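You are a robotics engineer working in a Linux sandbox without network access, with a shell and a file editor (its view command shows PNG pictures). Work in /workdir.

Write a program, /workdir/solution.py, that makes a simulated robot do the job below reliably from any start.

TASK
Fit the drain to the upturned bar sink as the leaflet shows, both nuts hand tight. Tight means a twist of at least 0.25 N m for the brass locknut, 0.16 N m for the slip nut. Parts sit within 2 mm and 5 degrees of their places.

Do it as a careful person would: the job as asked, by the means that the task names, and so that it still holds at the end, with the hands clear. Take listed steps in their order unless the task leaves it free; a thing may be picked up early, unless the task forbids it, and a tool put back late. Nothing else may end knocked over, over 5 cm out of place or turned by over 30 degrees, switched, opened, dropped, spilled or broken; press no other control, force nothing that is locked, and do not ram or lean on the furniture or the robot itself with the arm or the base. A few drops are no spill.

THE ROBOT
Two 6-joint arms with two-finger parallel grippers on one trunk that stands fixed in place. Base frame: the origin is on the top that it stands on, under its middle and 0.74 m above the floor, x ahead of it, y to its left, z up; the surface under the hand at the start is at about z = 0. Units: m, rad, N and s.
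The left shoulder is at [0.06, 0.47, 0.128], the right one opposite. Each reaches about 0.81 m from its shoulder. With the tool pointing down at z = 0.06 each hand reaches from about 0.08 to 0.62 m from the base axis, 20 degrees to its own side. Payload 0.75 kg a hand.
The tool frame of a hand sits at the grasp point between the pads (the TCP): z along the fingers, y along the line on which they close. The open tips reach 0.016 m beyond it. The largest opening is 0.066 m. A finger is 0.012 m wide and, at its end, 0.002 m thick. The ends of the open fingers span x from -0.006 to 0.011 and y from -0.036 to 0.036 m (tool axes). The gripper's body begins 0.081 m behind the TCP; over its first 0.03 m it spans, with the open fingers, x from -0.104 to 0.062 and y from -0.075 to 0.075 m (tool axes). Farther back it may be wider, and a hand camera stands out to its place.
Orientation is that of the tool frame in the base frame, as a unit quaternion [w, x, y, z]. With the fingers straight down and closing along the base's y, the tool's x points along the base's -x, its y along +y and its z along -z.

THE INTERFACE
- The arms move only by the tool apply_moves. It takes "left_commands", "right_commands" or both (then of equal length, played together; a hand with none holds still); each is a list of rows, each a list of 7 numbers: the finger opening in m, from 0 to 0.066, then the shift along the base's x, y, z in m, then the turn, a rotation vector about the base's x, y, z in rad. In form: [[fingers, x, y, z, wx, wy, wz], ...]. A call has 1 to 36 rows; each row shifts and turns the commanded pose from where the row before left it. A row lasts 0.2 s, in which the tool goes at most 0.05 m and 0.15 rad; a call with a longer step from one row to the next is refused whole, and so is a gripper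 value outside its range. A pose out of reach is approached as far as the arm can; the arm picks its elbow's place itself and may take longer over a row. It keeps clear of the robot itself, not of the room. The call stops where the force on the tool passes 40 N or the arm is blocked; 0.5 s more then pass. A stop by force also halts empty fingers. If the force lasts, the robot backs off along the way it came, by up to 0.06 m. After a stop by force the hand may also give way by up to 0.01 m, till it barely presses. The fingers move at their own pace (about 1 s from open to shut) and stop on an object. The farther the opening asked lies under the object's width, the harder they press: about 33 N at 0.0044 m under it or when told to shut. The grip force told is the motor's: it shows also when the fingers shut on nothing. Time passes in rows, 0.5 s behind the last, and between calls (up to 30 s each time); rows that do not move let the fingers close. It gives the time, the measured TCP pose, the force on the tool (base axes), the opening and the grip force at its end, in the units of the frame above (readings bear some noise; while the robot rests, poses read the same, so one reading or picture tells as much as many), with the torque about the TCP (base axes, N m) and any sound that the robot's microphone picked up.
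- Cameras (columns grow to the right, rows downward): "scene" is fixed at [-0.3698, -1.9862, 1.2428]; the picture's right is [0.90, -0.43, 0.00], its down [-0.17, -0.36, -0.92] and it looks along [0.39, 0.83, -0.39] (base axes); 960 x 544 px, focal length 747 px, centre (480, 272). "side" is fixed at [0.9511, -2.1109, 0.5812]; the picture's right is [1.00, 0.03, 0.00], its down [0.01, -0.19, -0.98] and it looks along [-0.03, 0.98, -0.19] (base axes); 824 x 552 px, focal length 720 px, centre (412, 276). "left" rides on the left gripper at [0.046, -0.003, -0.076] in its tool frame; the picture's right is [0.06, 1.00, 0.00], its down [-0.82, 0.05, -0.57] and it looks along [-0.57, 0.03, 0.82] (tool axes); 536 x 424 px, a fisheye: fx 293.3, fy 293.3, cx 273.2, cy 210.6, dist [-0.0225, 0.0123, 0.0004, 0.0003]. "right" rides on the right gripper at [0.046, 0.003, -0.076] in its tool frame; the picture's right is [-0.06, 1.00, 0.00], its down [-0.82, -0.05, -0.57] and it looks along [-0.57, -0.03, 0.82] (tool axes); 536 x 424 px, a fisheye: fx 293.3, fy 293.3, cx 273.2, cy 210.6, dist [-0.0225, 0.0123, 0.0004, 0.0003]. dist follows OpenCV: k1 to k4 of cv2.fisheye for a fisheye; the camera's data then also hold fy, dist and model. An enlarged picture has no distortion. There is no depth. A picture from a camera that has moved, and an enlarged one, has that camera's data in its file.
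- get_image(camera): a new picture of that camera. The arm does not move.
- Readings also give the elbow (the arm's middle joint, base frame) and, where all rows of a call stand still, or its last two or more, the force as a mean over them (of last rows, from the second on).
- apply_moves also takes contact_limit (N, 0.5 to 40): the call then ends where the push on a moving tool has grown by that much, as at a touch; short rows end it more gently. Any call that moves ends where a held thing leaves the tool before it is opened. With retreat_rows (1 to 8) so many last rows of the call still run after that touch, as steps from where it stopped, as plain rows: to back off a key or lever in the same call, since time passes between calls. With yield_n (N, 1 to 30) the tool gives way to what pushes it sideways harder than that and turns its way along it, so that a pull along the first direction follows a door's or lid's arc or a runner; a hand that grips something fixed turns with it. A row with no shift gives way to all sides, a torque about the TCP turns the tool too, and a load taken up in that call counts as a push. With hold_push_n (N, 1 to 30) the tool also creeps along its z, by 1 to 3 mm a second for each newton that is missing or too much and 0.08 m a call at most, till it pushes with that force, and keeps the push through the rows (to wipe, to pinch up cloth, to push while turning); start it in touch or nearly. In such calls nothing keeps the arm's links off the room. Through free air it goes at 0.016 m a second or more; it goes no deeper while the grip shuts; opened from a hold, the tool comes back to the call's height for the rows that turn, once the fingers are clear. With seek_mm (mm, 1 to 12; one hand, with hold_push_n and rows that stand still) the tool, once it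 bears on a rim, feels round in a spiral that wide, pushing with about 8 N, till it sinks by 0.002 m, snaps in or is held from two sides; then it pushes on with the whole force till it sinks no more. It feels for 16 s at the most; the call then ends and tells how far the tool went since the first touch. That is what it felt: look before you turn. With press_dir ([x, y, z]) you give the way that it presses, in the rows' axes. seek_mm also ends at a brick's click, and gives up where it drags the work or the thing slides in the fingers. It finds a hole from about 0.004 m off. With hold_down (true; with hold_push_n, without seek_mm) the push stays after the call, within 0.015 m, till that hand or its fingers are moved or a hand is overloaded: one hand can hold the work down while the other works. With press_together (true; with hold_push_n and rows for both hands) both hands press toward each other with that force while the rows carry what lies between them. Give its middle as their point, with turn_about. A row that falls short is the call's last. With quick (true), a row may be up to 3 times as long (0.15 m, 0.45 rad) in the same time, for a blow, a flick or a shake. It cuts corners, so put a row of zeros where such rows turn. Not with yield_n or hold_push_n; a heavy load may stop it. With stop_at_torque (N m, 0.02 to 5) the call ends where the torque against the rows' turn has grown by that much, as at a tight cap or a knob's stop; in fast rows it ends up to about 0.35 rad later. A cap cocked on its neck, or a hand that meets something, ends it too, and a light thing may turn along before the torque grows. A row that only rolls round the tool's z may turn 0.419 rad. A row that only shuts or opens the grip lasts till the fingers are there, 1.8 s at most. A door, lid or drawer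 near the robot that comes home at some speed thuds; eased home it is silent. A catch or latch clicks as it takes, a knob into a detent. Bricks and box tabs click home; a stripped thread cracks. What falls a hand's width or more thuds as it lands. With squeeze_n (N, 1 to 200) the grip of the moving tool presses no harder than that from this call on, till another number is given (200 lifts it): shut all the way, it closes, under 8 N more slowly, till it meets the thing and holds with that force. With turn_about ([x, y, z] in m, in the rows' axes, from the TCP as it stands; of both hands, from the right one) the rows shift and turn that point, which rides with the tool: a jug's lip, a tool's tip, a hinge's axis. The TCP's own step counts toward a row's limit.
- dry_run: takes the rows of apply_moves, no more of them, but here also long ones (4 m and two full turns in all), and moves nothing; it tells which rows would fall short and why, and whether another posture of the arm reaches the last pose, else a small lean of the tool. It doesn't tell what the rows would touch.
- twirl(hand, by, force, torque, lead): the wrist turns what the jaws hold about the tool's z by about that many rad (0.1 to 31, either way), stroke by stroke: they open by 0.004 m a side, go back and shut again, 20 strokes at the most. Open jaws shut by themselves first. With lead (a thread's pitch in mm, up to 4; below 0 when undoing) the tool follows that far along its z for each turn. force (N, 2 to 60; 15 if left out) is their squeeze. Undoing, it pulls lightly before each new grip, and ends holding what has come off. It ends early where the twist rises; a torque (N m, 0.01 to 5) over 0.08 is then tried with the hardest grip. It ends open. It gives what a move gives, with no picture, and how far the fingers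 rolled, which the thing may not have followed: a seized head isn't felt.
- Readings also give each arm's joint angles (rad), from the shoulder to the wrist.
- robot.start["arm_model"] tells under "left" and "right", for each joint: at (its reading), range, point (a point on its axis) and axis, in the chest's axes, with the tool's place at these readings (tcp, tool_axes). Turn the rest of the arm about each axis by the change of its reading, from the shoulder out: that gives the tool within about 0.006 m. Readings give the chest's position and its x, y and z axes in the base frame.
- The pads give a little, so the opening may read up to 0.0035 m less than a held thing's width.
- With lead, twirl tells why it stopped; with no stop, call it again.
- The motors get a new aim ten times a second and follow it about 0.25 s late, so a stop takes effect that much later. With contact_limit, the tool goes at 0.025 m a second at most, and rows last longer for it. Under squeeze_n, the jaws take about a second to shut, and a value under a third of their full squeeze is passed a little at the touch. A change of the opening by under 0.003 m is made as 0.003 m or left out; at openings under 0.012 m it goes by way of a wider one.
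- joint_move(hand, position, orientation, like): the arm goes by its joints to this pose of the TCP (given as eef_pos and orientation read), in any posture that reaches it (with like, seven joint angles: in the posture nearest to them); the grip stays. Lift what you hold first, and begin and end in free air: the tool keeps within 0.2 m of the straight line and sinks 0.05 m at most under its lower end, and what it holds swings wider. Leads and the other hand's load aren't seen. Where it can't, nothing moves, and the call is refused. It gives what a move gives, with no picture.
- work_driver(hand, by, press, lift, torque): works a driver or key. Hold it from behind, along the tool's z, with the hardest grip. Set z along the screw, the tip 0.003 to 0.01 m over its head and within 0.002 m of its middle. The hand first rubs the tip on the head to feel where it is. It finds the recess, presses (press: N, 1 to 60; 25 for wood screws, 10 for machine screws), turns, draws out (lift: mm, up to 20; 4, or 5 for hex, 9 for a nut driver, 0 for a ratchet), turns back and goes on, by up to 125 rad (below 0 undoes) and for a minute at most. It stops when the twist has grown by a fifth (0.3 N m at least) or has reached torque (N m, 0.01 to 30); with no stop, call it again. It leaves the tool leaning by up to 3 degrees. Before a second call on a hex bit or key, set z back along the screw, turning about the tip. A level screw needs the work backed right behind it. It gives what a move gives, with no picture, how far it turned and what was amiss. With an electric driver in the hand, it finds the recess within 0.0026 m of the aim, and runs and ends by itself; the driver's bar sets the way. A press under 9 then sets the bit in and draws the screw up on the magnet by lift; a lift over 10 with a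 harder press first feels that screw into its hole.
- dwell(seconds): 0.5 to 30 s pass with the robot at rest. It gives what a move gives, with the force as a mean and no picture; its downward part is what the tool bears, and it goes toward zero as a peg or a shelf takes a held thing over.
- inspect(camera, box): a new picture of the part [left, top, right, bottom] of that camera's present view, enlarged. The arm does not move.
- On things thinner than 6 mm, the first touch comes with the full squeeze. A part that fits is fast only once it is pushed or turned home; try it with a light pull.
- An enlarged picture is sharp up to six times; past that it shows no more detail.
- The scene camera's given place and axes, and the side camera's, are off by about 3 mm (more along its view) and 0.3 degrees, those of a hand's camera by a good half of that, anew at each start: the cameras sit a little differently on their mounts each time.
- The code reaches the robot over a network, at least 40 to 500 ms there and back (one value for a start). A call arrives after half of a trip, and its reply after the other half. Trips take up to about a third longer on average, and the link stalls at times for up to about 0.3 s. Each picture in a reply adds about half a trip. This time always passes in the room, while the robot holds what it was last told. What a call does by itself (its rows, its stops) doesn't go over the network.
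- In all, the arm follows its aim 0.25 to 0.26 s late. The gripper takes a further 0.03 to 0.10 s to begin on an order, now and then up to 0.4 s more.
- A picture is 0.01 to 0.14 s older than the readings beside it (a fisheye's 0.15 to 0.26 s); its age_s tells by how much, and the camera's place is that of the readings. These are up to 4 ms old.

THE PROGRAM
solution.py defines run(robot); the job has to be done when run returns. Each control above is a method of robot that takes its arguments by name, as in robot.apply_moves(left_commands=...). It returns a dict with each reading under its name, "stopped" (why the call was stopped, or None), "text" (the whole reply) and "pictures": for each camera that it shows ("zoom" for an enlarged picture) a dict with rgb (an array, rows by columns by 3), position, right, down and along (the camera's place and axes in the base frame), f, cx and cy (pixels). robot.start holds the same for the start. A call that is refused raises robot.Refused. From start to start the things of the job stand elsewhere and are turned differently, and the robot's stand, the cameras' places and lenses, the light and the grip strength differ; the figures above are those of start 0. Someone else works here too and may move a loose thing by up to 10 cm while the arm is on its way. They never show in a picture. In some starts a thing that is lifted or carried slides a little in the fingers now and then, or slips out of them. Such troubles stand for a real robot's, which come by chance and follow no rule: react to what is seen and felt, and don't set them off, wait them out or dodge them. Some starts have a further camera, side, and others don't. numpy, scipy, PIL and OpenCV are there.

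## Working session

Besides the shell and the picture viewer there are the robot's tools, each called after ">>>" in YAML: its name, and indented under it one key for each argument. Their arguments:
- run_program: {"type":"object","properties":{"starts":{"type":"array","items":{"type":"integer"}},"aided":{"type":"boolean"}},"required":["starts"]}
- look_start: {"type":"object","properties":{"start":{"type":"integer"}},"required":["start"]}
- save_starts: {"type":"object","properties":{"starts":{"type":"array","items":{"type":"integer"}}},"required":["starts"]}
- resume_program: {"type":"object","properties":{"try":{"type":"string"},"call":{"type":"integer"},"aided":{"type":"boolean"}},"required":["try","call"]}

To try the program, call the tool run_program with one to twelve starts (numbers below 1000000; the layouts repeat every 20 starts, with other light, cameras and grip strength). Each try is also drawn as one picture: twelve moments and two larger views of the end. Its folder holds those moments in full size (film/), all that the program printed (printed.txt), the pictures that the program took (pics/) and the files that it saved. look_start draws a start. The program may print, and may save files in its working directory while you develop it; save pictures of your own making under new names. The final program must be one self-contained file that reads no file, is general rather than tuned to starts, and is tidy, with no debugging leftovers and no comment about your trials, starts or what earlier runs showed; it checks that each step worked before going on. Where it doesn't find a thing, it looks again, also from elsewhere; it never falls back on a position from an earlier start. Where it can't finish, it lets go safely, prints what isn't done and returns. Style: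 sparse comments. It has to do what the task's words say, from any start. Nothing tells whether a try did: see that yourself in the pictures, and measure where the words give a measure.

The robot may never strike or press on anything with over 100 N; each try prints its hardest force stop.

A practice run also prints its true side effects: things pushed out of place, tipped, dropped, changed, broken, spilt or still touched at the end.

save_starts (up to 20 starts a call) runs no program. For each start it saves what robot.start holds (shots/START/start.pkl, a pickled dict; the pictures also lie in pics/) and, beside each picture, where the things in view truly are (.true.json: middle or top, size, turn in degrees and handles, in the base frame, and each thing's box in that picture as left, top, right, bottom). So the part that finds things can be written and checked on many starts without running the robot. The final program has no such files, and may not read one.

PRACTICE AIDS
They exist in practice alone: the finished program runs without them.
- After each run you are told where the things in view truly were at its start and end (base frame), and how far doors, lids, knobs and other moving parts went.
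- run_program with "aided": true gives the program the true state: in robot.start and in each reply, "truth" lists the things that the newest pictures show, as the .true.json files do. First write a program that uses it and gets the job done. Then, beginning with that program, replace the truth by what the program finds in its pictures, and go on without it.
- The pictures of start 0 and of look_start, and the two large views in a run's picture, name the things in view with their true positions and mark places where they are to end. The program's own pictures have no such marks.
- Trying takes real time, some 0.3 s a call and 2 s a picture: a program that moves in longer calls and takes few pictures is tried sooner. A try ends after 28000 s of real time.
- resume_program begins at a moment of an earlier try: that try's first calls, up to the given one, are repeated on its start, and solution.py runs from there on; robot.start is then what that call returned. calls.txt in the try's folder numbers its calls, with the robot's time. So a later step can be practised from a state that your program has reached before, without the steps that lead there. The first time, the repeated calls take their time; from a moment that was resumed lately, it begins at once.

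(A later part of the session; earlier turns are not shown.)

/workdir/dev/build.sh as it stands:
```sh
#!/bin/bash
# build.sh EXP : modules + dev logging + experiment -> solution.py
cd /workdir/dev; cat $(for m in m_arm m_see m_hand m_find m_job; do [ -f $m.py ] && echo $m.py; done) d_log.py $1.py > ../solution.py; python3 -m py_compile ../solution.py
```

```bash
cd /workdir/dev; cat x_job.py; echo -------; cat e19.py; echo -------; cat lay.py; echo ------; cat lib.py; echo -----; cat data.py
```

```text
class Part:
    def __init__(self, name, shape, inset, dip, opening=OPEN, wall=0.0, squeeze=12):
        self.name, self.shape, self.inset, self.dip, self.opening, self.wall, self.squeeze = name, shape, inset, dip, opening, wall, squeeze

    def grip(self, T, yaw, lean):
        R = swing(UP, T[:3, 2]) @ pointing(yaw, lean)
        x = 0.003 + 0.002 * lean
        z = 0.016 - (self.dip - self.inset - (0.0083 - x) * np.sin(lean)) / np.cos(lean)
        return frame(R, T[:3, 3] - T[:3, 2] * self.inset - R @ [x, self.wall, z])

P = dict(gasket=Part('gasket', GASKET, .0015, .0055, 0.024, 0.0271), washer=Part('washer', WASHER, .001, .006),
         locknut=Part('locknut', LOCKNUT, .004, .0095), tailpiece=Part('tailpiece', TAILPIECE, .05, .06, 0.05, squeeze=25), nut=Part('nut', SLIP_NUT, .007, .015))

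def need(s, least, what):
    if s < least: raise Failed(f'{what} {s:.2f}')

def pick(h, part, T, yaw, lean):
    shape = part.shape
    h.fingers(part.opening, squeeze_n=200)
    for k, gap in enumerate((0.04, 0.018, 0.006)):
        G = shifted(part.grip(T, yaw, lean), T[:3, 2] * (gap + part.dip))
        h.travel(G, 0.2) if k == 0 else h.line(G)
        if k == 0:
            T, s = fit(h.look(), [shape], T, [.008] * 2 + [.004, .05, .05, 0])
        T, s = fit(h.look(apply(T, UP * shape.foot / 2), max(0.045, -0.65 * shape.foot)), [shape], T, [.003] * 3 + [.04, .04, 0])
        G = part.grip(T, yaw, lean); E = G[:3, 3] - h.pose[:3, 3]
        print('  aim', E * 1e3, deg(G[:3, :3] @ h.pose[:3, :3].T), round(s, 2))
        if s < 0.4:
            h.line(shifted(h.pose, UP * 0.04)); h.look(); part.tries = getattr(part, 'tries', 0) + 1; need(2, part.tries, 'aim')
            return pick(h, part, top_of(part.name), yaw, lean)
    if part.dip > 0.02: h.line(shifted(G, T[:3, 2] * 0.008), step=0.008)
    for k in range(8):
        h.line(shifted(G, T[:3, 2] * max(0, (h.pose[:3, 3] - G[:3, 3]) @ T[:3, 2] - 0.004)), step=0.003)
        if (h.pose[:3, 3] - G[:3, 3]) @ T[:3, 2] < 0.001: break
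    print('  down', k, (G[:3, 3] - h.pose[:3, 3]) * 1e3, h.force)
    T, s = fit(h.look(apply(T, UP * shape.foot / 2), max(0.045, -0.65 * shape.foot)), [shape], T, [.002] * 3 + [.04, .04, 0])
    if s < 0.35:
        print('  moved', s); h.line(shifted(h.pose, UP * 0.06)); h.look()
        return pick(h, part, top_of(part.name), yaw, lean)
    H = inverse(h.pose) @ T
    h.fingers(0.0, squeeze_n=part.squeeze)
    h.line(shifted(h.pose, T[:3, 2] * 0.04), step=0.01)
    return held(h, shape, H)

def held(h, shape, H):
    T, s = fit(h.look(apply(h.pose @ H, UP * shape.foot / 2), max(0.045, -0.65 * shape.foot)), [shape], h.pose @ H, [.002] * 3 + [.05, .05, 0])
    H = inverse(h.pose) @ T
    print('  held', H[:3, 3] * 1e3, np.degrees(np.arcsin(H[:2, 2])), round(s, 2), 'w', h.width, 'f', h.grip); need(s, 0.35, 'held')
    return H

def over(h, S, H, height):
    T = h.pose @ H
    R = swing(T[:3, 2], S[:3, 2]) @ h.pose[:3, :3]
    return frame(R, apply(S, UP * height) - R @ H[:3, 3])

def both(h, shape, S, H, on=()):
    v = h.look(apply(S, [0, 0, -0.01]), 0.06)
    T, s = fit(v, [shape], h.pose @ H, [.001] * 3 + [.02, .02, 0], [(SHANK, S)])
    S, s2 = fit(v, [PADS, SHANK], S, [.002] * 3 + [.015] * 3, [(shape, T)] + [(x, shifted(S, S[:3, 2] * z)) for x, z in on])
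    H = inverse(h.pose) @ T; E = inverse(S) @ T
    print('  rel', E[:3, 3] * 1e3, np.degrees(E[:2, 2]), round(s, 2), round(s2, 2), 'H', H[:3, 3] * 1e3, 'S', S[:3, 3] * 1e3, h.force)
    need(s, 0.3, 'part'); need(s2, 0.3, 'sink')
    return S, H, E


def place(h, part, H, S, lean, heights, on, seat=0.0):
    shape = part.shape
    G = frame(pointing(h.bearing(S[:3, 3]), lean), [0, 0, 0]); G[:3, 3] = S[:3, 3] + UP * (heights[0] + 0.012 - shape.foot) - G[:3, :3] @ H[:3, 3]
    h.travel(G, G[2, 3]); H = held(h, shape, H)
    S, s = fit(h.look(), [PADS, SHANK], S, [.008] * 3 + [.05] * 3, [(shape, h.pose @ H)]); print('  sink', S[:3, 3] * 1e3, deg(S[:3, :3]), round(s, 2))
    for z in heights:
        h.line(over(h, S, H, z - shape.foot), step=0.003)
        S, H, E = both(h, shape, S, H, on)
        for _ in range(3):
            if z > 0.007 or np.hypot(*E[:2, 3]) < (0.0007 if z == heights[-1] else 0.0015): break
            need(0.005, np.hypot(*E[:2, 3]), 'far')
            h.nudge(-S[:3, :2] @ E[:2, 3], H[:3, 3]); print('   nudge', end='')
            S, H, E = both(h, shape, S, H, on)
    return S

def lean_for(h, p):
    return next(l for l in np.arange(0, 1.2, 0.05) if np.linalg.norm(p - 0.2 * pointing(h.bearing(p), l)[:, 2] - h.shoulder) < 0.578)

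def park(h):
    p = np.array([0.3, 0.44 * np.sign(h.shoulder[1]), 0.28]); h.travel(frame(pointing(0), p), 0.28)

def sink_of(h, S, on=()):
    S, s = fit(h.look(), [PADS, SHANK], S, [.008] * 3 + [.05] * 3, [(x, shifted(S, S[:3, 2] * z)) for x, z in on])
    return sink_fine(h, S, on)

def sink_fine(h, S, on=()):
    S, s = fit(h.look(apply(S, UP * -0.02), 0.075), [PADS, SHANK], S, [.002] * 3 + [.015] * 3, [(x, shifted(S, S[:3, 2] * z)) for x, z in on])
    E = inverse(S) @ h.pose
    print('  tool in sink', E[:3, 3] * 1e3, np.degrees(E[:2, 2]), round(s, 2), h.force); need(s, .3, 'sink')
    return S
-------

def go(h, T):
    end = h.posture(T); n = int(np.abs(end - h.q).max() / 0.09) + 1; a = h.q
    h.follow([a + (end - a) * t for t in np.arange(1, n + 1) / n])

def job(robot):
    for name, s in (('left', 1), ('right', -1)):
        h = Hand(robot, name)
        p = np.array([0.42, s * 0.25, 0.3]); go(h, frame(pointing(h.bearing(p)), p))
        lag = h.gauge(); print(name, 'lag', lag * 1e3, 'fr', np.round(h.friction * 100))
        out = []
        for x, y in ((0.45, 0.13), (0.3, 0.3)):
            p = np.array([x, s * y, 0.2]); G = frame(pointing(h.bearing(p), 0.1), p); go(h, shifted(G, UP * 0.04))
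            o = [twist(shifted(G, UP * .04), h.pose)[:3]]
            for z in (0.02, 0.0, 0.03, 0.02, 0.015):
                h.line(shifted(G, UP * z), step=0.005); o.append(twist(shifted(G, UP * z), h.pose)[:3])
            print('  ', *[v * 1e3 for v in o])
        p0 = h.pose; h.roll(2.8); a = twist(p0, h.pose)[:3] * 1e3; b = np.degrees(angle(p0[:3, 2], h.pose[:3, 2])); h.roll(-5.6); print('   roll', a, round(b, 2), twist(p0, h.pose)[:3] * 1e3, round(np.degrees(angle(p0[:3, 2], h.pose[:3, 2])), 2)); h.roll(2.8)
        go(h, frame(pointing(0), [0.35, s * 0.47, 0.28]))
run = main(job)
-------
import json,glob,numpy as np
SINK={0:(.352,.04),1:(.202,.09),2:(.202,.09),4:(.252,.04),5:(.202,.14),8:(.252,.09),11:(.252,.09),10:(.352,.09),17:(.352,.09),13:(.352,.14),14:(.352,.14)}
for k in (3,6,7,12,18,19): SINK[k]=(.302,.14)
for k in (9,15,16): SINK[k]=(.252,.14)
def layout(k):
    T={}
    for f in glob.glob(f'/workdir/shots/{k}/pics/*.true.json'):
        for t in json.load(open(f))['things']: T[t['name'].split()[-1]]=t
    return T
------
import os,sys,time
for _m in ('m_arm','m_see','m_hand','m_find','m_job'):
    _f=f'/workdir/dev/{_m}.py'
    if os.path.exists(_f): exec(compile(open(_f).read(),_f,'exec'))
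from data import *
np.set_printoptions(precision=2,suppress=True,linewidth=200)
def mount_of(S,h):
    w,x,y,z=S[h+'_orientation'];p=S['pictures'][h]
    return inverse(frame(Rotation.from_quat([x,y,z,w]).as_matrix(),S[h+'_eef_pos']))@frame(turn(turn_of(np.array([p['right'],p['down'],p['along']]).T)),p['position'])
def draw(view,items,scale=1,fingers=True):
    im=cv2.resize(view.rgb,None,fx=scale,fy=scale,interpolation=cv2.INTER_CUBIC)
    for shapes,T in items:
        r=edge_profiles(view,shapes,T,(),3,fingers)
        if r is None: continue
        for u in r[2][1]: cv2.circle(im,(int((u[0]*scale-.5)*16),int((u[1]*scale-.5)*16)),14,(0,255,255),-1,cv2.LINE_AA,4)
    return im
_off={}
def views(tag,arm=None):
    for name,S,e in pics(tag,arm):
        _,h,_,full,zoom,pose,width,truth=e
        M=mount_of(S,h)
        v=View(full,M,np.zeros(3),width)
        T,s=fit(v,[finger_edges(width)],v.tool,[.002]*3+[0]*3,fingers=False)
        off=v.tool[:3,:3].T@(v.tool[:3,3]-T[:3,3])
        yield name,View(full,M,off,width),(View(zoom,M,off,width) if zoom else None),truth
def rv(T): return np.degrees(turn_of(T[:3,:3]))
import pickle
def load(run):
    import glob
    return pickle.load(open(glob.glob(f'/workdir/runs/{run}*/log.pkl')[0],'rb'))
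def view_of(L,n):
    e=L[n];return View(e[1],e[2],e[3],e[4])
def fits(L):
    return [(i,e) for i,e in enumerate(L) if e[0]=='fit']
def label(im,t):
    im=np.ascontiguousarray(im);cv2.putText(im,t,(5,28),0,.9,(0,0,0),4);cv2.putText(im,t,(5,28),0,.9,(255,0,255),2);return im
def show_fit(L,i,scale=1):
    e=L[i];v=view_of(L,e[7])
    return label(draw(v,[([globals()[n] for n in e[1] if n],e[5])] if e[1][0] else [],scale),f'{i} {e[1][0]} {e[6]:.2f}')
-----
import pickle,glob,numpy as np
from PIL import Image
def pics(tag,arm=None,pat='/workdir/runs/00[67]_*/log.pkl'):
    for f in sorted(glob.glob(pat)):
        L=pickle.load(open(f,'rb'))
        for e in L:
            if e[0]=='pic' and e[2]==tag and arm in(None,e[1]): yield f.split('/')[-2],L[0][1],e
def sheet(ims,cols,w,out='/workdir/pics/m.png'):
    ims=[Image.fromarray(np.ascontiguousarray(i)).convert('RGB') for i in ims]
    ims=[i.resize((w,round(i.height*w/i.width)),Image.LANCZOS) for i in ims];h=max(i.height for i in ims)
    M=Image.new('RGB',(cols*w,-(-len(ims)//cols)*h))
    for k,i in enumerate(ims):M.paste(i,(k%cols*w,k//cols*h))
    M.save(out)
```

```bash
cd /workdir/dev; cat e12.py; echo -------; cat e14.py; echo -------; cat e15.py; echo ------; cat e17.py; echo -----; cat k4.py; echo; cat sf.py
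```

```text
class Part:
    def __init__(self, name, shape, inset, dip, opening=OPEN, wall=0.0, squeeze=12):
        self.name, self.shape, self.inset, self.dip, self.opening, self.wall, self.squeeze = name, shape, inset, dip, opening, wall, squeeze

    def grip(self, T, yaw, lean):
        R = swing(UP, T[:3, 2]) @ pointing(yaw, lean)
        x = 0.003 + 0.002 * lean
        z = 0.016 - (self.dip - self.inset - (0.0083 - x) * np.sin(lean)) / np.cos(lean)
        return frame(R, T[:3, 3] - T[:3, 2] * self.inset - R @ [x, self.wall, z])

P = dict(gasket=Part('gasket', GASKET, .0015, .0055, 0.024, 0.0271), washer=Part('washer', WASHER, .001, .006),
         locknut=Part('locknut', LOCKNUT, .004, .0095), tailpiece=Part('tailpiece', TAILPIECE, .035, .045, 0.05), nut=Part('nut', SLIP_NUT, .007, .015))

def need(s, least, what):
    if s < least: raise Failed(f'{what} {s:.2f}')

def pick(h, part, T, yaw, lean):
    shape = part.shape
    h.fingers(part.opening, squeeze_n=200)
    for k, gap in enumerate((0.04, 0.018, 0.006)):
        G = shifted(part.grip(T, yaw, lean), T[:3, 2] * (gap + part.dip))
        h.travel(G, 0.2) if k == 0 else h.line(G)
        if k == 0:
            T, s = fit(h.look(), [shape], T, [.008] * 2 + [.004, .05, .05, 0])
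        T, s = fit(h.look(apply(T, UP * shape.foot / 2), max(0.045, -0.65 * shape.foot)), [shape], T, [.003] * 3 + [.04, .04, 0])
        G = part.grip(T, yaw, lean); E = G[:3, 3] - h.pose[:3, 3]
        print('  aim', E * 1e3, deg(G[:3, :3] @ h.pose[:3, :3].T), round(s, 2))
        if s < 0.4:
            h.line(shifted(h.pose, UP * 0.04)); h.look(); part.tries = getattr(part, 'tries', 0) + 1; need(2, part.tries, 'aim')
            return pick(h, part, top_of(part.name), yaw, lean)
    if part.dip > 0.02: h.line(shifted(G, T[:3, 2] * 0.008), step=0.008)
    for k in range(8):
        h.line(shifted(G, T[:3, 2] * max(0, (h.pose[:3, 3] - G[:3, 3]) @ T[:3, 2] - 0.004)), step=0.003)
        if (h.pose[:3, 3] - G[:3, 3]) @ T[:3, 2] < 0.001: break
    print('  down', k, (G[:3, 3] - h.pose[:3, 3]) * 1e3, h.force)
    T, s = fit(h.look(apply(T, UP * shape.foot / 2), max(0.045, -0.65 * shape.foot)), [shape], T, [.002] * 3 + [.04, .04, 0])
    if s < 0.35:
        print('  moved', s); h.line(shifted(h.pose, UP * 0.06)); h.look()
        return pick(h, part, top_of(part.name), yaw, lean)
    H = inverse(h.pose) @ T
    h.fingers(0.0, squeeze_n=part.squeeze)
    h.line(shifted(h.pose, T[:3, 2] * 0.04), step=0.01)
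    return held(h, shape, H)

def held(h, shape, H):
    T, s = fit(h.look(apply(h.pose @ H, UP * shape.foot / 2), max(0.045, -0.65 * shape.foot)), [shape], h.pose @ H, [.002] * 3 + [.05, .05, 0])
    H = inverse(h.pose) @ T
    print('  held', H[:3, 3] * 1e3, np.degrees(np.arcsin(H[:2, 2])), round(s, 2), 'w', h.width, 'f', h.grip); need(s, 0.35, 'held')
    return H

def over(h, S, H, height):
    T = h.pose @ H
    R = swing(T[:3, 2], S[:3, 2]) @ h.pose[:3, :3]
    return frame(R, apply(S, UP * height) - R @ H[:3, 3])

def both(h, shape, S, H, on=()):
    v = h.look(apply(S, [0, 0, -0.01]), 0.06)
    T, s = fit(v, [shape], h.pose @ H, [.001] * 3 + [.02, .02, 0], [(SHANK, S)])
    S, s2 = fit(v, [PADS, SHANK], S, [.002] * 3 + [.015] * 3, [(shape, T)] + [(x, shifted(S, S[:3, 2] * z)) for x, z in on])
    H = inverse(h.pose) @ T; E = inverse(S) @ T
    print('  rel', E[:3, 3] * 1e3, np.degrees(E[:2, 2]), round(s, 2), round(s2, 2), 'H', H[:3, 3] * 1e3, 'S', S[:3, 3] * 1e3, h.force)
    need(s, 0.3, 'part'); need(s2, 0.3, 'sink')
    return S, H, E


def place(h, part, H, S, lean, heights, on, seat=0.0):
    shape = part.shape
    G = frame(pointing(h.bearing(S[:3, 3]), lean), [0, 0, 0]); G[:3, 3] = S[:3, 3] + UP * (heights[0] + 0.012 - shape.foot) - G[:3, :3] @ H[:3, 3]
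    h.travel(G, G[2, 3]); H = held(h, shape, H)
    S, s = fit(h.look(), [PADS, SHANK], S, [.008] * 3 + [.05] * 3, [(shape, h.pose @ H)]); print('  sink', S[:3, 3] * 1e3, deg(S[:3, :3]), round(s, 2))
    for z in heights:
        h.line(over(h, S, H, z - shape.foot), step=0.003)
        S, H, E = both(h, shape, S, H, on)
        for _ in range(3):
            if z > 0.007 or np.hypot(*E[:2, 3]) < (0.0007 if z == heights[-1] else 0.0015): break
            need(0.005, np.hypot(*E[:2, 3]), 'far')
            h.nudge(-S[:3, :2] @ E[:2, 3], H[:3, 3]); print('   nudge', end='')
            S, H, E = both(h, shape, S, H, on)
    return S

def lean_for(h, p):
    return next(l for l in np.arange(0, 1.2, 0.05) if np.linalg.norm(p - 0.2 * pointing(h.bearing(p), l)[:, 2] - h.shoulder) < 0.578)

def park(h):
    p = np.array([0.3, 0.44 * np.sign(h.shoulder[1]), 0.28]); h.travel(frame(pointing(0), p), 0.28)

def sink_of(h, S, on=()):
    S, s = fit(h.look(), [PADS, SHANK], S, [.008] * 3 + [.05] * 3, [(x, shifted(S, S[:3, 2] * z)) for x, z in on])
    return sink_fine(h, S, on)

def sink_fine(h, S, on=()):
    S, s = fit(h.look(apply(S, UP * -0.02), 0.075), [PADS, SHANK], S, [.002] * 3 + [.015] * 3, [(x, shifted(S, S[:3, 2] * z)) for x, z in on])
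    E = inverse(S) @ h.pose
    print('  tool in sink', E[:3, 3] * 1e3, np.degrees(E[:2, 2]), round(s, 2), h.force); need(s, .3, 'sink')
    return S

def roll(h, by, lead=0.0, step=0.4, **options):
    n = int(abs(by) / step) + 1
    z = h.forward(h.aim)[0][:3, 2]
    q = h.q[5]
    r = h.rows([[h.opening, *(z * lead * by / 6.283 / n), *(z * by / n)]] * n, **options)
    h.aim[5] += h.q[5] - q
    print('  roll', round(by, 2), round(h.q[5] - q, 3), r['time_s'], r['stopped'], r['left_wrist_torque'], r['left_force'], h.width, h.grip, h.pose[:3, 3] * 1e3)
    return r

def job(robot):
    R = Hand(robot, 'right'); L = Hand(robot, 'left')
    L.calibrate()
    p = np.array([0.25, 0.1, 0.25]); L.travel(frame(pointing(L.bearing(p)), p), 0.25); L.look()
    S = top_of('sink'); c = S[:3, 3]; yaw = L.bearing(c)
    on = [(LOCKNUT, -0.017)]
    L.line(frame(pointing(yaw), c + UP * 0.04))
    S = sink_of(L, S, on)
    def goal(z): return S @ frame(pointing(yaw), [0, 0, z + 0.016])
    for z in (0.01, -0.005, -0.012, -0.02, -0.026):
        L.line(goal(z), step=0.003); S = sink_fine(L, S, on)
    print(L.axes[5], L.q)
    for k in range(7):
        roll(L, L.q[5] - 2.9); S = sink_fine(L, S, on)
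        L.fingers(0.0, squeeze_n=15)
        r = roll(L, 5.8, 0.002, stop_at_torque=0.2)
        L.fingers(OPEN)
        S = sink_fine(L, S, on); print(tr('locknut'), TRUTH['locknut']['yaw'], TRUTH['sink']['yaw'], tr('sink'))
        if r['stopped']: break
run = main(job)
-------


class Part:
    def __init__(self, name, shape, inset, dip, opening=OPEN, wall=0.0, squeeze=12):
        self.name, self.shape, self.inset, self.dip, self.opening, self.wall, self.squeeze = name, shape, inset, dip, opening, wall, squeeze

    def grip(self, T, yaw, lean):
        R = swing(UP, T[:3, 2]) @ pointing(yaw, lean)
        x = 0.003 + 0.002 * lean
        z = 0.016 - (self.dip - self.inset - (0.0083 - x) * np.sin(lean)) / np.cos(lean)
        return frame(R, T[:3, 3] - T[:3, 2] * self.inset - R @ [x, self.wall, z])

P = dict(gasket=Part('gasket', GASKET, .0015, .0055, 0.024, 0.0271), washer=Part('washer', WASHER, .001, .006),
         locknut=Part('locknut', LOCKNUT, .004, .0095), tailpiece=Part('tailpiece', TAILPIECE, .05, .06, 0.05, squeeze=25), nut=Part('nut', SLIP_NUT, .007, .015))

def need(s, least, what):
    if s < least: raise Failed(f'{what} {s:.2f}')

def pick(h, part, T, yaw, lean):
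    shape = part.shape
    h.fingers(part.opening, squeeze_n=200)
    for k, gap in enumerate((0.04, 0.018, 0.006)):
        G = shifted(part.grip(T, yaw, lean), T[:3, 2] * (gap + part.dip))
        h.travel(G, 0.2) if k == 0 else h.line(G)
        if k == 0:
            T, s = fit(h.look(), [shape], T, [.008] * 2 + [.004, .05, .05, 0])
        T, s = fit(h.look(apply(T, UP * shape.foot / 2), max(0.045, -0.65 * shape.foot)), [shape], T, [.003] * 3 + [.04, .04, 0])
        G = part.grip(T, yaw, lean); E = G[:3, 3] - h.pose[:3, 3]
        print('  aim', E * 1e3, deg(G[:3, :3] @ h.pose[:3, :3].T), round(s, 2))
        if s < 0.4:
            h.line(shifted(h.pose, UP * 0.04)); h.look(); part.tries = getattr(part, 'tries', 0) + 1; need(2, part.tries, 'aim')
            return pick(h, part, top_of(part.name), yaw, lean)
    if part.dip > 0.02: h.line(shifted(G, T[:3, 2] * 0.008), step=0.008)
    for k in range(8):
        h.line(shifted(G, T[:3, 2] * max(0, (h.pose[:3, 3] - G[:3, 3]) @ T[:3, 2] - 0.004)), step=0.003)
        if (h.pose[:3, 3] - G[:3, 3]) @ T[:3, 2] < 0.001: break
    print('  down', k, (G[:3, 3] - h.pose[:3, 3]) * 1e3, h.force)
    T, s = fit(h.look(apply(T, UP * shape.foot / 2), max(0.045, -0.65 * shape.foot)), [shape], T, [.002] * 3 + [.04, .04, 0])
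    if s < 0.35:
        print('  moved', s); h.line(shifted(h.pose, UP * 0.06)); h.look()
        return pick(h, part, top_of(part.name), yaw, lean)
    H = inverse(h.pose) @ T
    h.fingers(0.0, squeeze_n=part.squeeze)
    h.line(shifted(h.pose, T[:3, 2] * 0.04), step=0.01)
    return held(h, shape, H)

def held(h, shape, H):
    T, s = fit(h.look(apply(h.pose @ H, UP * shape.foot / 2), max(0.045, -0.65 * shape.foot)), [shape], h.pose @ H, [.002] * 3 + [.05, .05, 0])
    H = inverse(h.pose) @ T
    print('  held', H[:3, 3] * 1e3, np.degrees(np.arcsin(H[:2, 2])), round(s, 2), 'w', h.width, 'f', h.grip); need(s, 0.35, 'held')
    return H

def over(h, S, H, height):
    T = h.pose @ H
    R = swing(T[:3, 2], S[:3, 2]) @ h.pose[:3, :3]
    return frame(R, apply(S, UP * height) - R @ H[:3, 3])

def both(h, shape, S, H, on=()):
    v = h.look(apply(S, [0, 0, -0.01]), 0.06)
    T, s = fit(v, [shape], h.pose @ H, [.001] * 3 + [.02, .02, 0], [(SHANK, S)])
    S, s2 = fit(v, [PADS, SHANK], S, [.002] * 3 + [.015] * 3, [(shape, T)] + [(x, shifted(S, S[:3, 2] * z)) for x, z in on])
    H = inverse(h.pose) @ T; E = inverse(S) @ T
    print('  rel', E[:3, 3] * 1e3, np.degrees(E[:2, 2]), round(s, 2), round(s2, 2), 'H', H[:3, 3] * 1e3, 'S', S[:3, 3] * 1e3, h.force)
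    need(s, 0.3, 'part'); need(s2, 0.3, 'sink')
    return S, H, E


def place(h, part, H, S, lean, heights, on, seat=0.0):
    shape = part.shape
    G = frame(pointing(h.bearing(S[:3, 3]), lean), [0, 0, 0]); G[:3, 3] = S[:3, 3] + UP * (heights[0] + 0.012 - shape.foot) - G[:3, :3] @ H[:3, 3]
    h.travel(G, G[2, 3]); H = held(h, shape, H)
    S, s = fit(h.look(), [PADS, SHANK], S, [.008] * 3 + [.05] * 3, [(shape, h.pose @ H)]); print('  sink', S[:3, 3] * 1e3, deg(S[:3, :3]), round(s, 2))
    for z in heights:
        h.line(over(h, S, H, z - shape.foot), step=0.003)
        S, H, E = both(h, shape, S, H, on)
        for _ in range(3):
            if z > 0.007 or np.hypot(*E[:2, 3]) < (0.0007 if z == heights[-1] else 0.0015): break
            need(0.005, np.hypot(*E[:2, 3]), 'far')
            h.nudge(-S[:3, :2] @ E[:2, 3], H[:3, 3]); print('   nudge', end='')
            S, H, E = both(h, shape, S, H, on)
    return S

def lean_for(h, p):
    return next(l for l in np.arange(0, 1.2, 0.05) if np.linalg.norm(p - 0.2 * pointing(h.bearing(p), l)[:, 2] - h.shoulder) < 0.578)

def park(h):
    p = np.array([0.3, 0.44 * np.sign(h.shoulder[1]), 0.28]); h.travel(frame(pointing(0), p), 0.28)

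def sink_of(h, S, on=()):
    S, s = fit(h.look(), [PADS, SHANK], S, [.008] * 3 + [.05] * 3, [(x, shifted(S, S[:3, 2] * z)) for x, z in on])
    return sink_fine(h, S, on)

def sink_fine(h, S, on=()):
    S, s = fit(h.look(apply(S, UP * -0.02), 0.075), [PADS, SHANK], S, [.002] * 3 + [.015] * 3, [(x, shifted(S, S[:3, 2] * z)) for x, z in on])
    E = inverse(S) @ h.pose
    print('  tool in sink', E[:3, 3] * 1e3, np.degrees(E[:2, 2]), round(s, 2), h.force); need(s, .3, 'sink')
    return S

def job(robot):
    R = Hand(robot, 'right'); L = Hand(robot, 'left')
    L.fingers(OPEN); L.line(shifted(L.pose, UP * 0.08)); L.look(); park(L)
    R.calibrate(); R.look()
    S = top_of('sink'); lean = lean_for(R, S[:3, 3] + UP * 0.105); print('lean', np.degrees(lean))
    part = P['tailpiece']; T = top_of('tailpiece')
    H = pick(R, part, T, R.bearing(T[:3, 3]), lean)
    on = [(LOCKNUT, -0.025)]
    S = place(R, part, H, S, lean, (0.02, 0.012, 0.005, 0.002), on)
    print(tr('tailpiece'), tr('sink'))
    for z in (-0.001, -0.004, -0.007, -0.009):
        R.line(over(R, S, H, z - TAILPIECE.foot), step=0.002); S, H, E = both(R, TAILPIECE, S, H, on); print(tr('tailpiece'))
    R.fingers(0.05); R.line(shifted(R.pose, UP * 0.06)); R.look(); print(tr('tailpiece'))
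run = main(job)
-------


class Part:
    def __init__(self, name, shape, inset, dip, opening=OPEN, wall=0.0, squeeze=12):
        self.name, self.shape, self.inset, self.dip, self.opening, self.wall, self.squeeze = name, shape, inset, dip, opening, wall, squeeze

    def grip(self, T, yaw, lean):
        R = swing(UP, T[:3, 2]) @ pointing(yaw, lean)
        x = 0.003 + 0.002 * lean
        z = 0.016 - (self.dip - self.inset - (0.0083 - x) * np.sin(lean)) / np.cos(lean)
        return frame(R, T[:3, 3] - T[:3, 2] * self.inset - R @ [x, self.wall, z])

P = dict(gasket=Part('gasket', GASKET, .0015, .0055, 0.024, 0.0271), washer=Part('washer', WASHER, .001, .006),
         locknut=Part('locknut', LOCKNUT, .004, .0095), tailpiece=Part('tailpiece', TAILPIECE, .05, .06, 0.05, squeeze=25), nut=Part('nut', SLIP_NUT, .007, .015))

def need(s, least, what):
    if s < least: raise Failed(f'{what} {s:.2f}')

def pick(h, part, T, yaw, lean):
    shape = part.shape
    h.fingers(part.opening, squeeze_n=200)
    for k, gap in enumerate((0.04, 0.018, 0.006)):
        G = shifted(part.grip(T, yaw, lean), T[:3, 2] * (gap + part.dip))
        h.travel(G, 0.2) if k == 0 else h.line(G)
        if k == 0:
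            T, s = fit(h.look(), [shape], T, [.008] * 2 + [.004, .05, .05, 0])
        T, s = fit(h.look(apply(T, UP * shape.foot / 2), max(0.045, -0.65 * shape.foot)), [shape], T, [.003] * 3 + [.04, .04, 0])
        G = part.grip(T, yaw, lean); E = G[:3, 3] - h.pose[:3, 3]
        print('  aim', E * 1e3, deg(G[:3, :3] @ h.pose[:3, :3].T), round(s, 2))
        if s < 0.4:
            h.line(shifted(h.pose, UP * 0.04)); h.look(); part.tries = getattr(part, 'tries', 0) + 1; need(2, part.tries, 'aim')
            return pick(h, part, top_of(part.name), yaw, lean)
    if part.dip > 0.02: h.line(shifted(G, T[:3, 2] * 0.008), step=0.008)
    for k in range(8):
        h.line(shifted(G, T[:3, 2] * max(0, (h.pose[:3, 3] - G[:3, 3]) @ T[:3, 2] - 0.004)), step=0.003)
        if (h.pose[:3, 3] - G[:3, 3]) @ T[:3, 2] < 0.001: break
    print('  down', k, (G[:3, 3] - h.pose[:3, 3]) * 1e3, h.force)
    T, s = fit(h.look(apply(T, UP * shape.foot / 2), max(0.045, -0.65 * shape.foot)), [shape], T, [.002] * 3 + [.04, .04, 0])
    if s < 0.35:
        print('  moved', s); h.line(shifted(h.pose, UP * 0.06)); h.look()
        return pick(h, part, top_of(part.name), yaw, lean)
    H = inverse(h.pose) @ T
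    h.fingers(0.0, squeeze_n=part.squeeze)
    h.line(shifted(h.pose, T[:3, 2] * 0.04), step=0.01)
    return held(h, shape, H)

def held(h, shape, H):
    T, s = fit(h.look(apply(h.pose @ H, UP * shape.foot / 2), max(0.045, -0.65 * shape.foot)), [shape], h.pose @ H, [.002] * 3 + [.05, .05, 0])
    H = inverse(h.pose) @ T
    print('  held', H[:3, 3] * 1e3, np.degrees(np.arcsin(H[:2, 2])), round(s, 2), 'w', h.width, 'f', h.grip); need(s, 0.35, 'held')
    return H

def over(h, S, H, height):
    T = h.pose @ H
    R = swing(T[:3, 2], S[:3, 2]) @ h.pose[:3, :3]
    return frame(R, apply(S, UP * height) - R @ H[:3, 3])

def both(h, shape, S, H, on=()):
    v = h.look(apply(S, [0, 0, -0.01]), 0.06)
    T, s = fit(v, [shape], h.pose @ H, [.001] * 3 + [.02, .02, 0], [(SHANK, S)])
    S, s2 = fit(v, [PADS, SHANK], S, [.002] * 3 + [.015] * 3, [(shape, T)] + [(x, shifted(S, S[:3, 2] * z)) for x, z in on])
    H = inverse(h.pose) @ T; E = inverse(S) @ T
    print('  rel', E[:3, 3] * 1e3, np.degrees(E[:2, 2]), round(s, 2), round(s2, 2), 'H', H[:3, 3] * 1e3, 'S', S[:3, 3] * 1e3, h.force)
    need(s, 0.3, 'part'); need(s2, 0.3, 'sink')
    return S, H, E


def place(h, part, H, S, lean, heights, on, seat=0.0):
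    shape = part.shape
    G = frame(pointing(h.bearing(S[:3, 3]), lean), [0, 0, 0]); G[:3, 3] = S[:3, 3] + UP * (heights[0] + 0.012 - shape.foot) - G[:3, :3] @ H[:3, 3]
    h.travel(G, G[2, 3]); H = held(h, shape, H)
    S, s = fit(h.look(), [PADS, SHANK], S, [.008] * 3 + [.05] * 3, [(shape, h.pose @ H)]); print('  sink', S[:3, 3] * 1e3, deg(S[:3, :3]), round(s, 2))
    for z in heights:
        h.line(over(h, S, H, z - shape.foot), step=0.003)
        S, H, E = both(h, shape, S, H, on)
        for _ in range(3):
            if z > 0.007 or np.hypot(*E[:2, 3]) < (0.0007 if z == heights[-1] else 0.0015): break
            need(0.005, np.hypot(*E[:2, 3]), 'far')
            h.nudge(-S[:3, :2] @ E[:2, 3], H[:3, 3]); print('   nudge', end='')
            S, H, E = both(h, shape, S, H, on)
    return S

def lean_for(h, p):
    return next(l for l in np.arange(0, 1.2, 0.05) if np.linalg.norm(p - 0.2 * pointing(h.bearing(p), l)[:, 2] - h.shoulder) < 0.578)

def park(h):
    p = np.array([0.3, 0.44 * np.sign(h.shoulder[1]), 0.28]); h.travel(frame(pointing(0), p), 0.28)

def sink_of(h, S, on=()):
    S, s = fit(h.look(), [PADS, SHANK], S, [.008] * 3 + [.05] * 3, [(x, shifted(S, S[:3, 2] * z)) for x, z in on])
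    return sink_fine(h, S, on)

def sink_fine(h, S, on=()):
    S, s = fit(h.look(apply(S, UP * -0.02), 0.075), [PADS, SHANK], S, [.002] * 3 + [.015] * 3, [(x, shifted(S, S[:3, 2] * z)) for x, z in on])
    E = inverse(S) @ h.pose
    print('  tool in sink', E[:3, 3] * 1e3, np.degrees(E[:2, 2]), round(s, 2), h.force); need(s, .3, 'sink')
    return S

def pair(h, U, H):
    v = h.look(apply(h.pose @ H, [0, 0, -0.025]), 0.05)
    T, s = fit(v, [SLIP_NUT], h.pose @ H, [.001] * 3 + [.02, .02, 0], [(TAILPIECE, U)])
    U, s2 = fit(v, [TAILPIECE], U, [.002] * 3 + [.015, .015, 0], [(SLIP_NUT, T)])
    H = inverse(h.pose) @ T; E = inverse(U) @ T
    print('  rel', E[:3, 3] * 1e3, np.degrees(E[:2, 2]), round(s, 2), round(s2, 2), 'H', H[:3, 3] * 1e3, 'U', U[:3, 3] * 1e3, h.force, (np.array(TRUTH['nut']['centre']) - TRUTH['tailpiece']['centre']) * 1e3, TRUTH['tailpiece']['tilt'])
    need(s, 0.3, 'part'); need(s2, 0.3, 'tube')
    return U, H, E

def job(robot):
    R = Hand(robot, 'right'); L = Hand(robot, 'left')
    R.look(); S = top_of('sink'); U = shifted(S, UP * 0.1)
    R.line(shifted(R.pose, UP * 0.03)); park(R); R.calibrate(); R.look()
    lean = lean_for(R, S[:3, 3] + UP * 0.13); print('lean', np.degrees(lean))
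    part = P['nut']; T = top_of('nut')
    H = pick(R, part, T, R.bearing(T[:3, 3]) - 0.3, lean)
    G = frame(pointing(R.bearing(S[:3, 3]), lean), [0, 0, 0]); G[:3, 3] = U[:3, 3] + UP * 0.045 - G[:3, :3] @ H[:3, 3]
    R.travel(G, G[2, 3]); H = held(R, SLIP_NUT, H)
    U, s = fit(R.look(), [TAILPIECE], U, [.006] * 3 + [.04, .04, 0], [(SLIP_NUT, R.pose @ H)]); print('  tube', U[:3, 3] * 1e3, deg(U[:3, :3]), round(s, 2))
    for z in (0.035, 0.025, 0.018, 0.011, 0.006):
        R.line(over(R, U, H, z), step=0.003); U, H, E = pair(R, U, H)
        for _ in range(3):
            if z > 0.03 or np.hypot(*E[:2, 3]) < (0.0004 if z < 0.007 else 0.0015): break
            need(0.005, np.hypot(*E[:2, 3]), 'far')
            R.nudge(-U[:3, :2] @ E[:2, 3], H[:3, 3]); print('   nudge', end=''); U, H, E = pair(R, U, H)
    for z in (0.003, 0.0, -0.003, -0.008):
        R.line(over(R, U, H, z), step=0.002); U, H, E = pair(R, U, H)
    R.fingers(OPEN); R.look(); print(tr('nut'), tr('tailpiece'))
    R.line(shifted(R.pose, UP * 0.03 - R.pose[:3, 2] * 0.03)); R.look(); park(R); print(tr('nut'), tr('tailpiece'))
run = main(job)
------


class Part:
    def __init__(self, name, shape, inset, dip, opening=OPEN, wall=0.0, squeeze=12):
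        self.name, self.shape, self.inset, self.dip, self.opening, self.wall, self.squeeze = name, shape, inset, dip, opening, wall, squeeze

    def grip(self, T, yaw, lean):
        R = swing(UP, T[:3, 2]) @ pointing(yaw, lean)
        x = 0.003 + 0.002 * lean
        z = 0.016 - (self.dip - self.inset - (0.0083 - x) * np.sin(lean)) / np.cos(lean)
        return frame(R, T[:3, 3] - T[:3, 2] * self.inset - R @ [x, self.wall, z])

P = dict(gasket=Part('gasket', GASKET, .0015, .0055, 0.024, 0.0271), washer=Part('washer', WASHER, .001, .006),
         locknut=Part('locknut', LOCKNUT, .004, .0095), tailpiece=Part('tailpiece', TAILPIECE, .05, .06, 0.05, squeeze=25), nut=Part('nut', SLIP_NUT, .007, .015))

def need(s, least, what):
    if s < least: raise Failed(f'{what} {s:.2f}')

def pick(h, part, T, yaw, lean):
    shape = part.shape
    h.fingers(part.opening, squeeze_n=200)
    for k, gap in enumerate((0.04, 0.018, 0.006)):
        G = shifted(part.grip(T, yaw, lean), T[:3, 2] * (gap + part.dip))
        h.travel(G, 0.2) if k == 0 else h.line(G)
        if k == 0:
            T, s = fit(h.look(), [shape], T, [.008] * 2 + [.004, .05, .05, 0])
        T, s = fit(h.look(apply(T, UP * shape.foot / 2), max(0.045, -0.65 * shape.foot)), [shape], T, [.003] * 3 + [.04, .04, 0])
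        G = part.grip(T, yaw, lean); E = G[:3, 3] - h.pose[:3, 3]
        print('  aim', E * 1e3, deg(G[:3, :3] @ h.pose[:3, :3].T), round(s, 2))
        if s < 0.4:
            h.line(shifted(h.pose, UP * 0.04)); h.look(); part.tries = getattr(part, 'tries', 0) + 1; need(2, part.tries, 'aim')
            return pick(h, part, top_of(part.name), yaw, lean)
    if part.dip > 0.02: h.line(shifted(G, T[:3, 2] * 0.008), step=0.008)
    for k in range(8):
        h.line(shifted(G, T[:3, 2] * max(0, (h.pose[:3, 3] - G[:3, 3]) @ T[:3, 2] - 0.004)), step=0.003)
        if (h.pose[:3, 3] - G[:3, 3]) @ T[:3, 2] < 0.001: break
    print('  down', k, (G[:3, 3] - h.pose[:3, 3]) * 1e3, h.force)
    T, s = fit(h.look(apply(T, UP * shape.foot / 2), max(0.045, -0.65 * shape.foot)), [shape], T, [.002] * 3 + [.04, .04, 0])
    if s < 0.35:
        print('  moved', s); h.line(shifted(h.pose, UP * 0.06)); h.look()
        return pick(h, part, top_of(part.name), yaw, lean)
    H = inverse(h.pose) @ T
    h.fingers(0.0, squeeze_n=part.squeeze)
    h.line(shifted(h.pose, T[:3, 2] * 0.04), step=0.01)
    return held(h, shape, H)

def held(h, shape, H):
    T, s = fit(h.look(apply(h.pose @ H, UP * shape.foot / 2), max(0.045, -0.65 * shape.foot)), [shape], h.pose @ H, [.002] * 3 + [.05, .05, 0])
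    H = inverse(h.pose) @ T
    print('  held', H[:3, 3] * 1e3, np.degrees(np.arcsin(H[:2, 2])), round(s, 2), 'w', h.width, 'f', h.grip); need(s, 0.35, 'held')
    return H

def over(h, S, H, height):
    T = h.pose @ H
    R = swing(T[:3, 2], S[:3, 2]) @ h.pose[:3, :3]
    return frame(R, apply(S, UP * height) - R @ H[:3, 3])

def both(h, shape, S, H, on=()):
    v = h.look(apply(S, [0, 0, -0.01]), 0.06)
    T, s = fit(v, [shape], h.pose @ H, [.001] * 3 + [.02, .02, 0], [(SHANK, S)])
    S, s2 = fit(v, [PADS, SHANK], S, [.002] * 3 + [.015] * 3, [(shape, T)] + [(x, shifted(S, S[:3, 2] * z)) for x, z in on])
    H = inverse(h.pose) @ T; E = inverse(S) @ T
    print('  rel', E[:3, 3] * 1e3, np.degrees(E[:2, 2]), round(s, 2), round(s2, 2), 'H', H[:3, 3] * 1e3, 'S', S[:3, 3] * 1e3, h.force)
    need(s, 0.3, 'part'); need(s2, 0.3, 'sink')
    return S, H, E


def place(h, part, H, S, lean, heights, on, seat=0.0):
    shape = part.shape
    G = frame(pointing(h.bearing(S[:3, 3]), lean), [0, 0, 0]); G[:3, 3] = S[:3, 3] + UP * (heights[0] + 0.012 - shape.foot) - G[:3, :3] @ H[:3, 3]
    h.travel(G, G[2, 3]); H = held(h, shape, H)
    S, s = fit(h.look(), [PADS, SHANK], S, [.008] * 3 + [.05] * 3, [(shape, h.pose @ H)]); print('  sink', S[:3, 3] * 1e3, deg(S[:3, :3]), round(s, 2))
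    for z in heights:
        h.line(over(h, S, H, z - shape.foot), step=0.003)
        S, H, E = both(h, shape, S, H, on)
        for _ in range(3):
            if z > 0.007 or np.hypot(*E[:2, 3]) < (0.0007 if z == heights[-1] else 0.0015): break
            need(0.005, np.hypot(*E[:2, 3]), 'far')
            h.nudge(-S[:3, :2] @ E[:2, 3], H[:3, 3]); print('   nudge', end='')
            S, H, E = both(h, shape, S, H, on)
    return S

def lean_for(h, p):
    return next(l for l in np.arange(0, 1.2, 0.05) if np.linalg.norm(p - 0.2 * pointing(h.bearing(p), l)[:, 2] - h.shoulder) < 0.578)

def park(h):
    p = np.array([0.3, 0.44 * np.sign(h.shoulder[1]), 0.28]); h.travel(frame(pointing(0), p), 0.28)

def sink_of(h, S, on=()):
    S, s = fit(h.look(), [PADS, SHANK], S, [.008] * 3 + [.05] * 3, [(x, shifted(S, S[:3, 2] * z)) for x, z in on])
    return sink_fine(h, S, on)

def sink_fine(h, S, on=()):
    S, s = fit(h.look(apply(S, UP * -0.02), 0.075), [PADS, SHANK], S, [.002] * 3 + [.015] * 3, [(x, shifted(S, S[:3, 2] * z)) for x, z in on])
    E = inverse(S) @ h.pose
    print('  tool in sink', E[:3, 3] * 1e3, np.degrees(E[:2, 2]), round(s, 2), h.force); need(s, .3, 'sink')
    return S

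def look3(h, S, z, show=True):
    U = shifted(S, S[:3, 2] * 0.1); N = shifted(S, S[:3, 2] * z)
    v = h.look(apply(S, UP * -0.0), 0.085)
    S, s = fit(v, [PADS, SHANK], S, [.003] * 3 + [.02] * 3, [(TAILPIECE, U), (SLIP_NUT, N), (LOCKNUT, shifted(S, S[:3, 2] * -0.025))])
    N, s2 = fit(v, [SLIP_NUT], shifted(S, S[:3, 2] * z), [.001, .001, .002, .01, .01, 0], [(TAILPIECE, U)])
    E = inverse(S) @ h.pose
    if show: print('  grip in sink', apply(E, [0.004, 0, 0.010]) * 1e3, np.degrees(np.arcsin(E[2, :2])), round(s, 2), 'nut', (inverse(S) @ N)[:3, 3] * 1e3, round(s2, 2), 'S', S[:3, 3] * 1e3, h.force, TRUTH['tailpiece']['tilt'], TRUTH['nut']['yaw'], TRUTH['nut']['foot_top_z'][1], TRUTH['sink']['centre'][:2])
    return S, (inverse(S) @ N)[2, 3]

def job(robot):
    R = Hand(robot, 'right'); L = Hand(robot, 'left')
    L.calibrate()
    p = np.array([0.25, 0.1, 0.3]); L.travel(frame(pointing(L.bearing(p)), p), 0.3); L.look()
    S = top_of('sink'); c = S[:3, 3]; yaw = L.bearing(c); lean = np.radians(32); z = 0.016
    def goal(a, back=0.0):
        G = S @ P['nut'].grip(frame(np.eye(3), UP * z), yaw + a, lean); return shifted(G, -G[:3, 2] * back)
    L.travel(goal(0, 0.08), 0.2)
    S, s = fit(L.look(), [PADS, SHANK], S, [.008] * 3 + [.05] * 3, [(TAILPIECE, shifted(S, UP * 0.1)), (SLIP_NUT, shifted(S, UP * 0.016))]); print(s)
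    for back in (0.04, 0.015, 0.0):
        L.line(goal(0, back), step=0.005); S, z = look3(L, S, z)
    for a in (0.6, 1.2):
        L.line(*[goal(b) for b in np.arange(a - 0.5, a + 0.01, 0.1)]); S, z = look3(L, S, z)
    for k in range(3):
        L.line(goal(1.2)); L.fingers(0, squeeze_n=12)
        for a in (0.6, 0, -0.6, -1.2):
            L.line(*[goal(b) for b in np.arange(a + 0.5, a - 0.01, -0.1)]); S, z = look3(L, S, z); print('      ', L.width, L.reply['left_wrist_torque'])
        L.fingers(OPEN)
        for a in (0, 1.2):
            L.line(*[goal(b) for b in np.arange(a - 1.1, a + 0.01, 0.1)]); S, z = look3(L, S, z)
run = main(job)
-----
from lib import *
def ortho(v,c,z,half,px=.0005,yaw=0):
    g=np.arange(-half,half,px);X,Y=np.meshgrid(g,-g)
    P=np.dstack([X,Y,0*X])@turn(UP*yaw).T+[c[0],c[1],z]
    return cv2.remap(v.rgb,(v.project(P)-.5).astype(np.float32),None,cv2.INTER_CUBIC)
def grid(im,half,px,step=.01):
    im=im.copy();n=im.shape[0]
    for k in np.arange(-int(half/step),int(half/step)+1):
        u=int(round((k*step+half)/px));col=(255,0,255) if k%5==0 else (0,255,255)
        cv2.line(im,(u,n//2-4),(u,n//2+4),col);cv2.line(im,(n//2-4,u),(n//2+4,u),col)
        if k%5==0: cv2.line(im,(u,0),(u,n),col);cv2.line(im,(0,u),(n,u),col)
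    return im
if __name__=='__main__':
    L=load('020');ims=[]
    F=fits(L);print([(i,e[1][0]) for i,e in F][:14])
    e=[e for i,e in F if e[1][0]=='WASHER'][0];v=view_of(L,e[7]);ims.append(grid(ortho(v,e[5][:3,3],e[5][2,3]-.002,.06,.0002,np.radians(-2)),.06,.0002))
    for name,v,z,t in list(views('over','left'))[3:8:4]:
        t={k.split()[-1]:x for k,x in t.items()};S,s=fit(v,[PADS,SHANK],frame(np.eye(3),[*t['sink']['centre'][:2],.151]),[.015]*3+[.05,.05,.1])
        print(s);yaw=np.arctan2(S[1,0],S[0,0]);ims.append(grid(ortho(v,S[:3,3],S[2,3]-.0445,.15,.0005,yaw),.15,.0005))
    sheet(ims,3,600)

from lib import *
# sf.py RUN [list|i j k|a:b]
L=load(sys.argv[1]);F=fits(L)
if len(sys.argv)<3:
    print([(i,e[1][0],round(e[6],2)) for i,e in F]);sys.exit()
idx=[]
for a in sys.argv[2:]:
    if ':' in a: lo,hi=map(int,a.split(':'));idx+=[i for i,e in F if lo<=i<=hi]
    else: idx.append(int(a))
c=min(len(idx),4 if len(idx)<=12 else 5)
sheet([show_fit(L,i) if L[i][0]=='fit' else label(view_of(L,i).rgb.copy(),str(i)) for i in idx],c,min(536,1700//c))
```

View /workdir/start0/pics/000_scene.png

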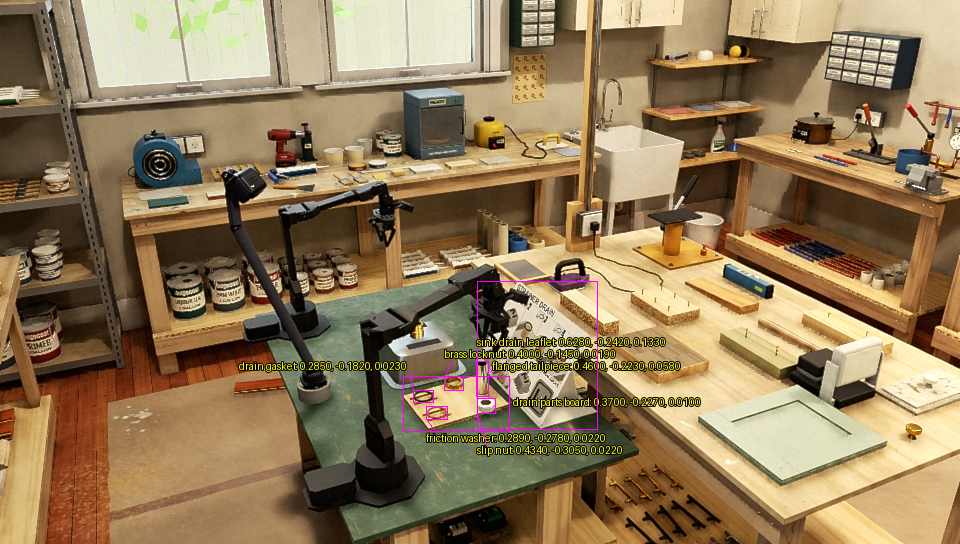

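```bash
cd /workdir/dev; sed -i 's/(0.45, 0.13), (0.3, 0.3)/(0.42, 0.17), (0.3, 0.3)/' e19.py; ./build.sh e19
```

```text
(no output)
```

>>> run_program:
  starts: [1]
  aided: true

```text
start 1: the program ran to its end; ended at 81 s after 42 calls; force stops 0; side effects: none; picture: runs/033_start1/film.png
truly, at the start (base frame, m): drain gasket middle [0.107, -0.115, 0.023], turned -91.0 degrees; friction washer middle [0.105, -0.211, 0.022], turned -91.0 degrees; flanged tailpiece middle [0.279, -0.166, 0.058], turned -91.0 degrees; brass locknut middle [0.289, -0.098, 0.019], turned 178.0 degrees; slip nut middle [0.181, -0.236, 0.022], turned -80.0 degrees; sink drain leaflet middle [0.469, -0.214, 0.133], turned -91.0 degrees; screen panel middle [0.71, 0.32, 0.149], turned -90.0 degrees; rough butcher block middle [0.77, -0.41, 0.155], turned -90.0 degrees
truly, at the end (base frame, m): drain gasket middle [0.107, -0.115, 0.023], turned -91.0 degrees; friction washer middle [0.105, -0.211, 0.022], turned -91.0 degrees; flanged tailpiece middle [0.279, -0.166, 0.058], turned -91.0 degrees; brass locknut middle [0.289, -0.098, 0.019], turned 178.0 degrees; slip nut middle [0.181, -0.236, 0.022], turned -80.0 degrees; sink drain leaflet middle [0.469, -0.214, 0.133], turned -91.0 degrees; screen panel middle [0.71, 0.32, 0.149], turned -90.0 degrees; drain parts board middle [0.189, -0.164, 0.01], turned -91.0 degrees; rough butcher block middle [0.77, -0.41, 0.155], turned -90.0 degrees
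left lag [ 4.6 34.6 22.8  7.7  7.9 10.9] fr [ 56.  63.  90. 100.  95. 100.]
   [-0.9  2.2 -1.4] [ 0.1 -1.5  0.7] [-0.8 -0.7 -2.3] [-0.5 -1.4  2.2] [-0.4 -0.1 -0.6] [ 0.9  0.7 -1.2]
   [-0.  -1.3  3.7] [-1.3  1.9  0.9] [-1.3  0.2 -0. ] [ 1.4 -0.4 -0.7] [-0.1  0.1  1.1] [-0.4  0.2  0.2]
   roll [-2.4  2.1  0.9] 0.99 [-2.6  1.3  1. ] 1.1
right lag [ 3.9 33.  16.1  5.2  9.4  8.1] fr [ 48.  60.  63.  88. 100. 100.]
   [ 0.1 -1.5  0.6] [-0.2  0.8 -1.2] [-0.1  0.9 -1.7] [-0.3  0.  -0.3] [ 0.8 -0.5  1.6] [ 0.7 -1.1 -2.1]
   [1.1 1.6 5.4] [-1.  -1.8  1.2] [-1.2 -0.1  1. ] [-0.7  0.1 -3.4] [0.4 0.4 2.7] [ 0.4 -0.9 -0.6]
   roll [-1.6 -0.1 -4.1] 2.14 [-1.2 -0.4 -4.1] 2.04
```

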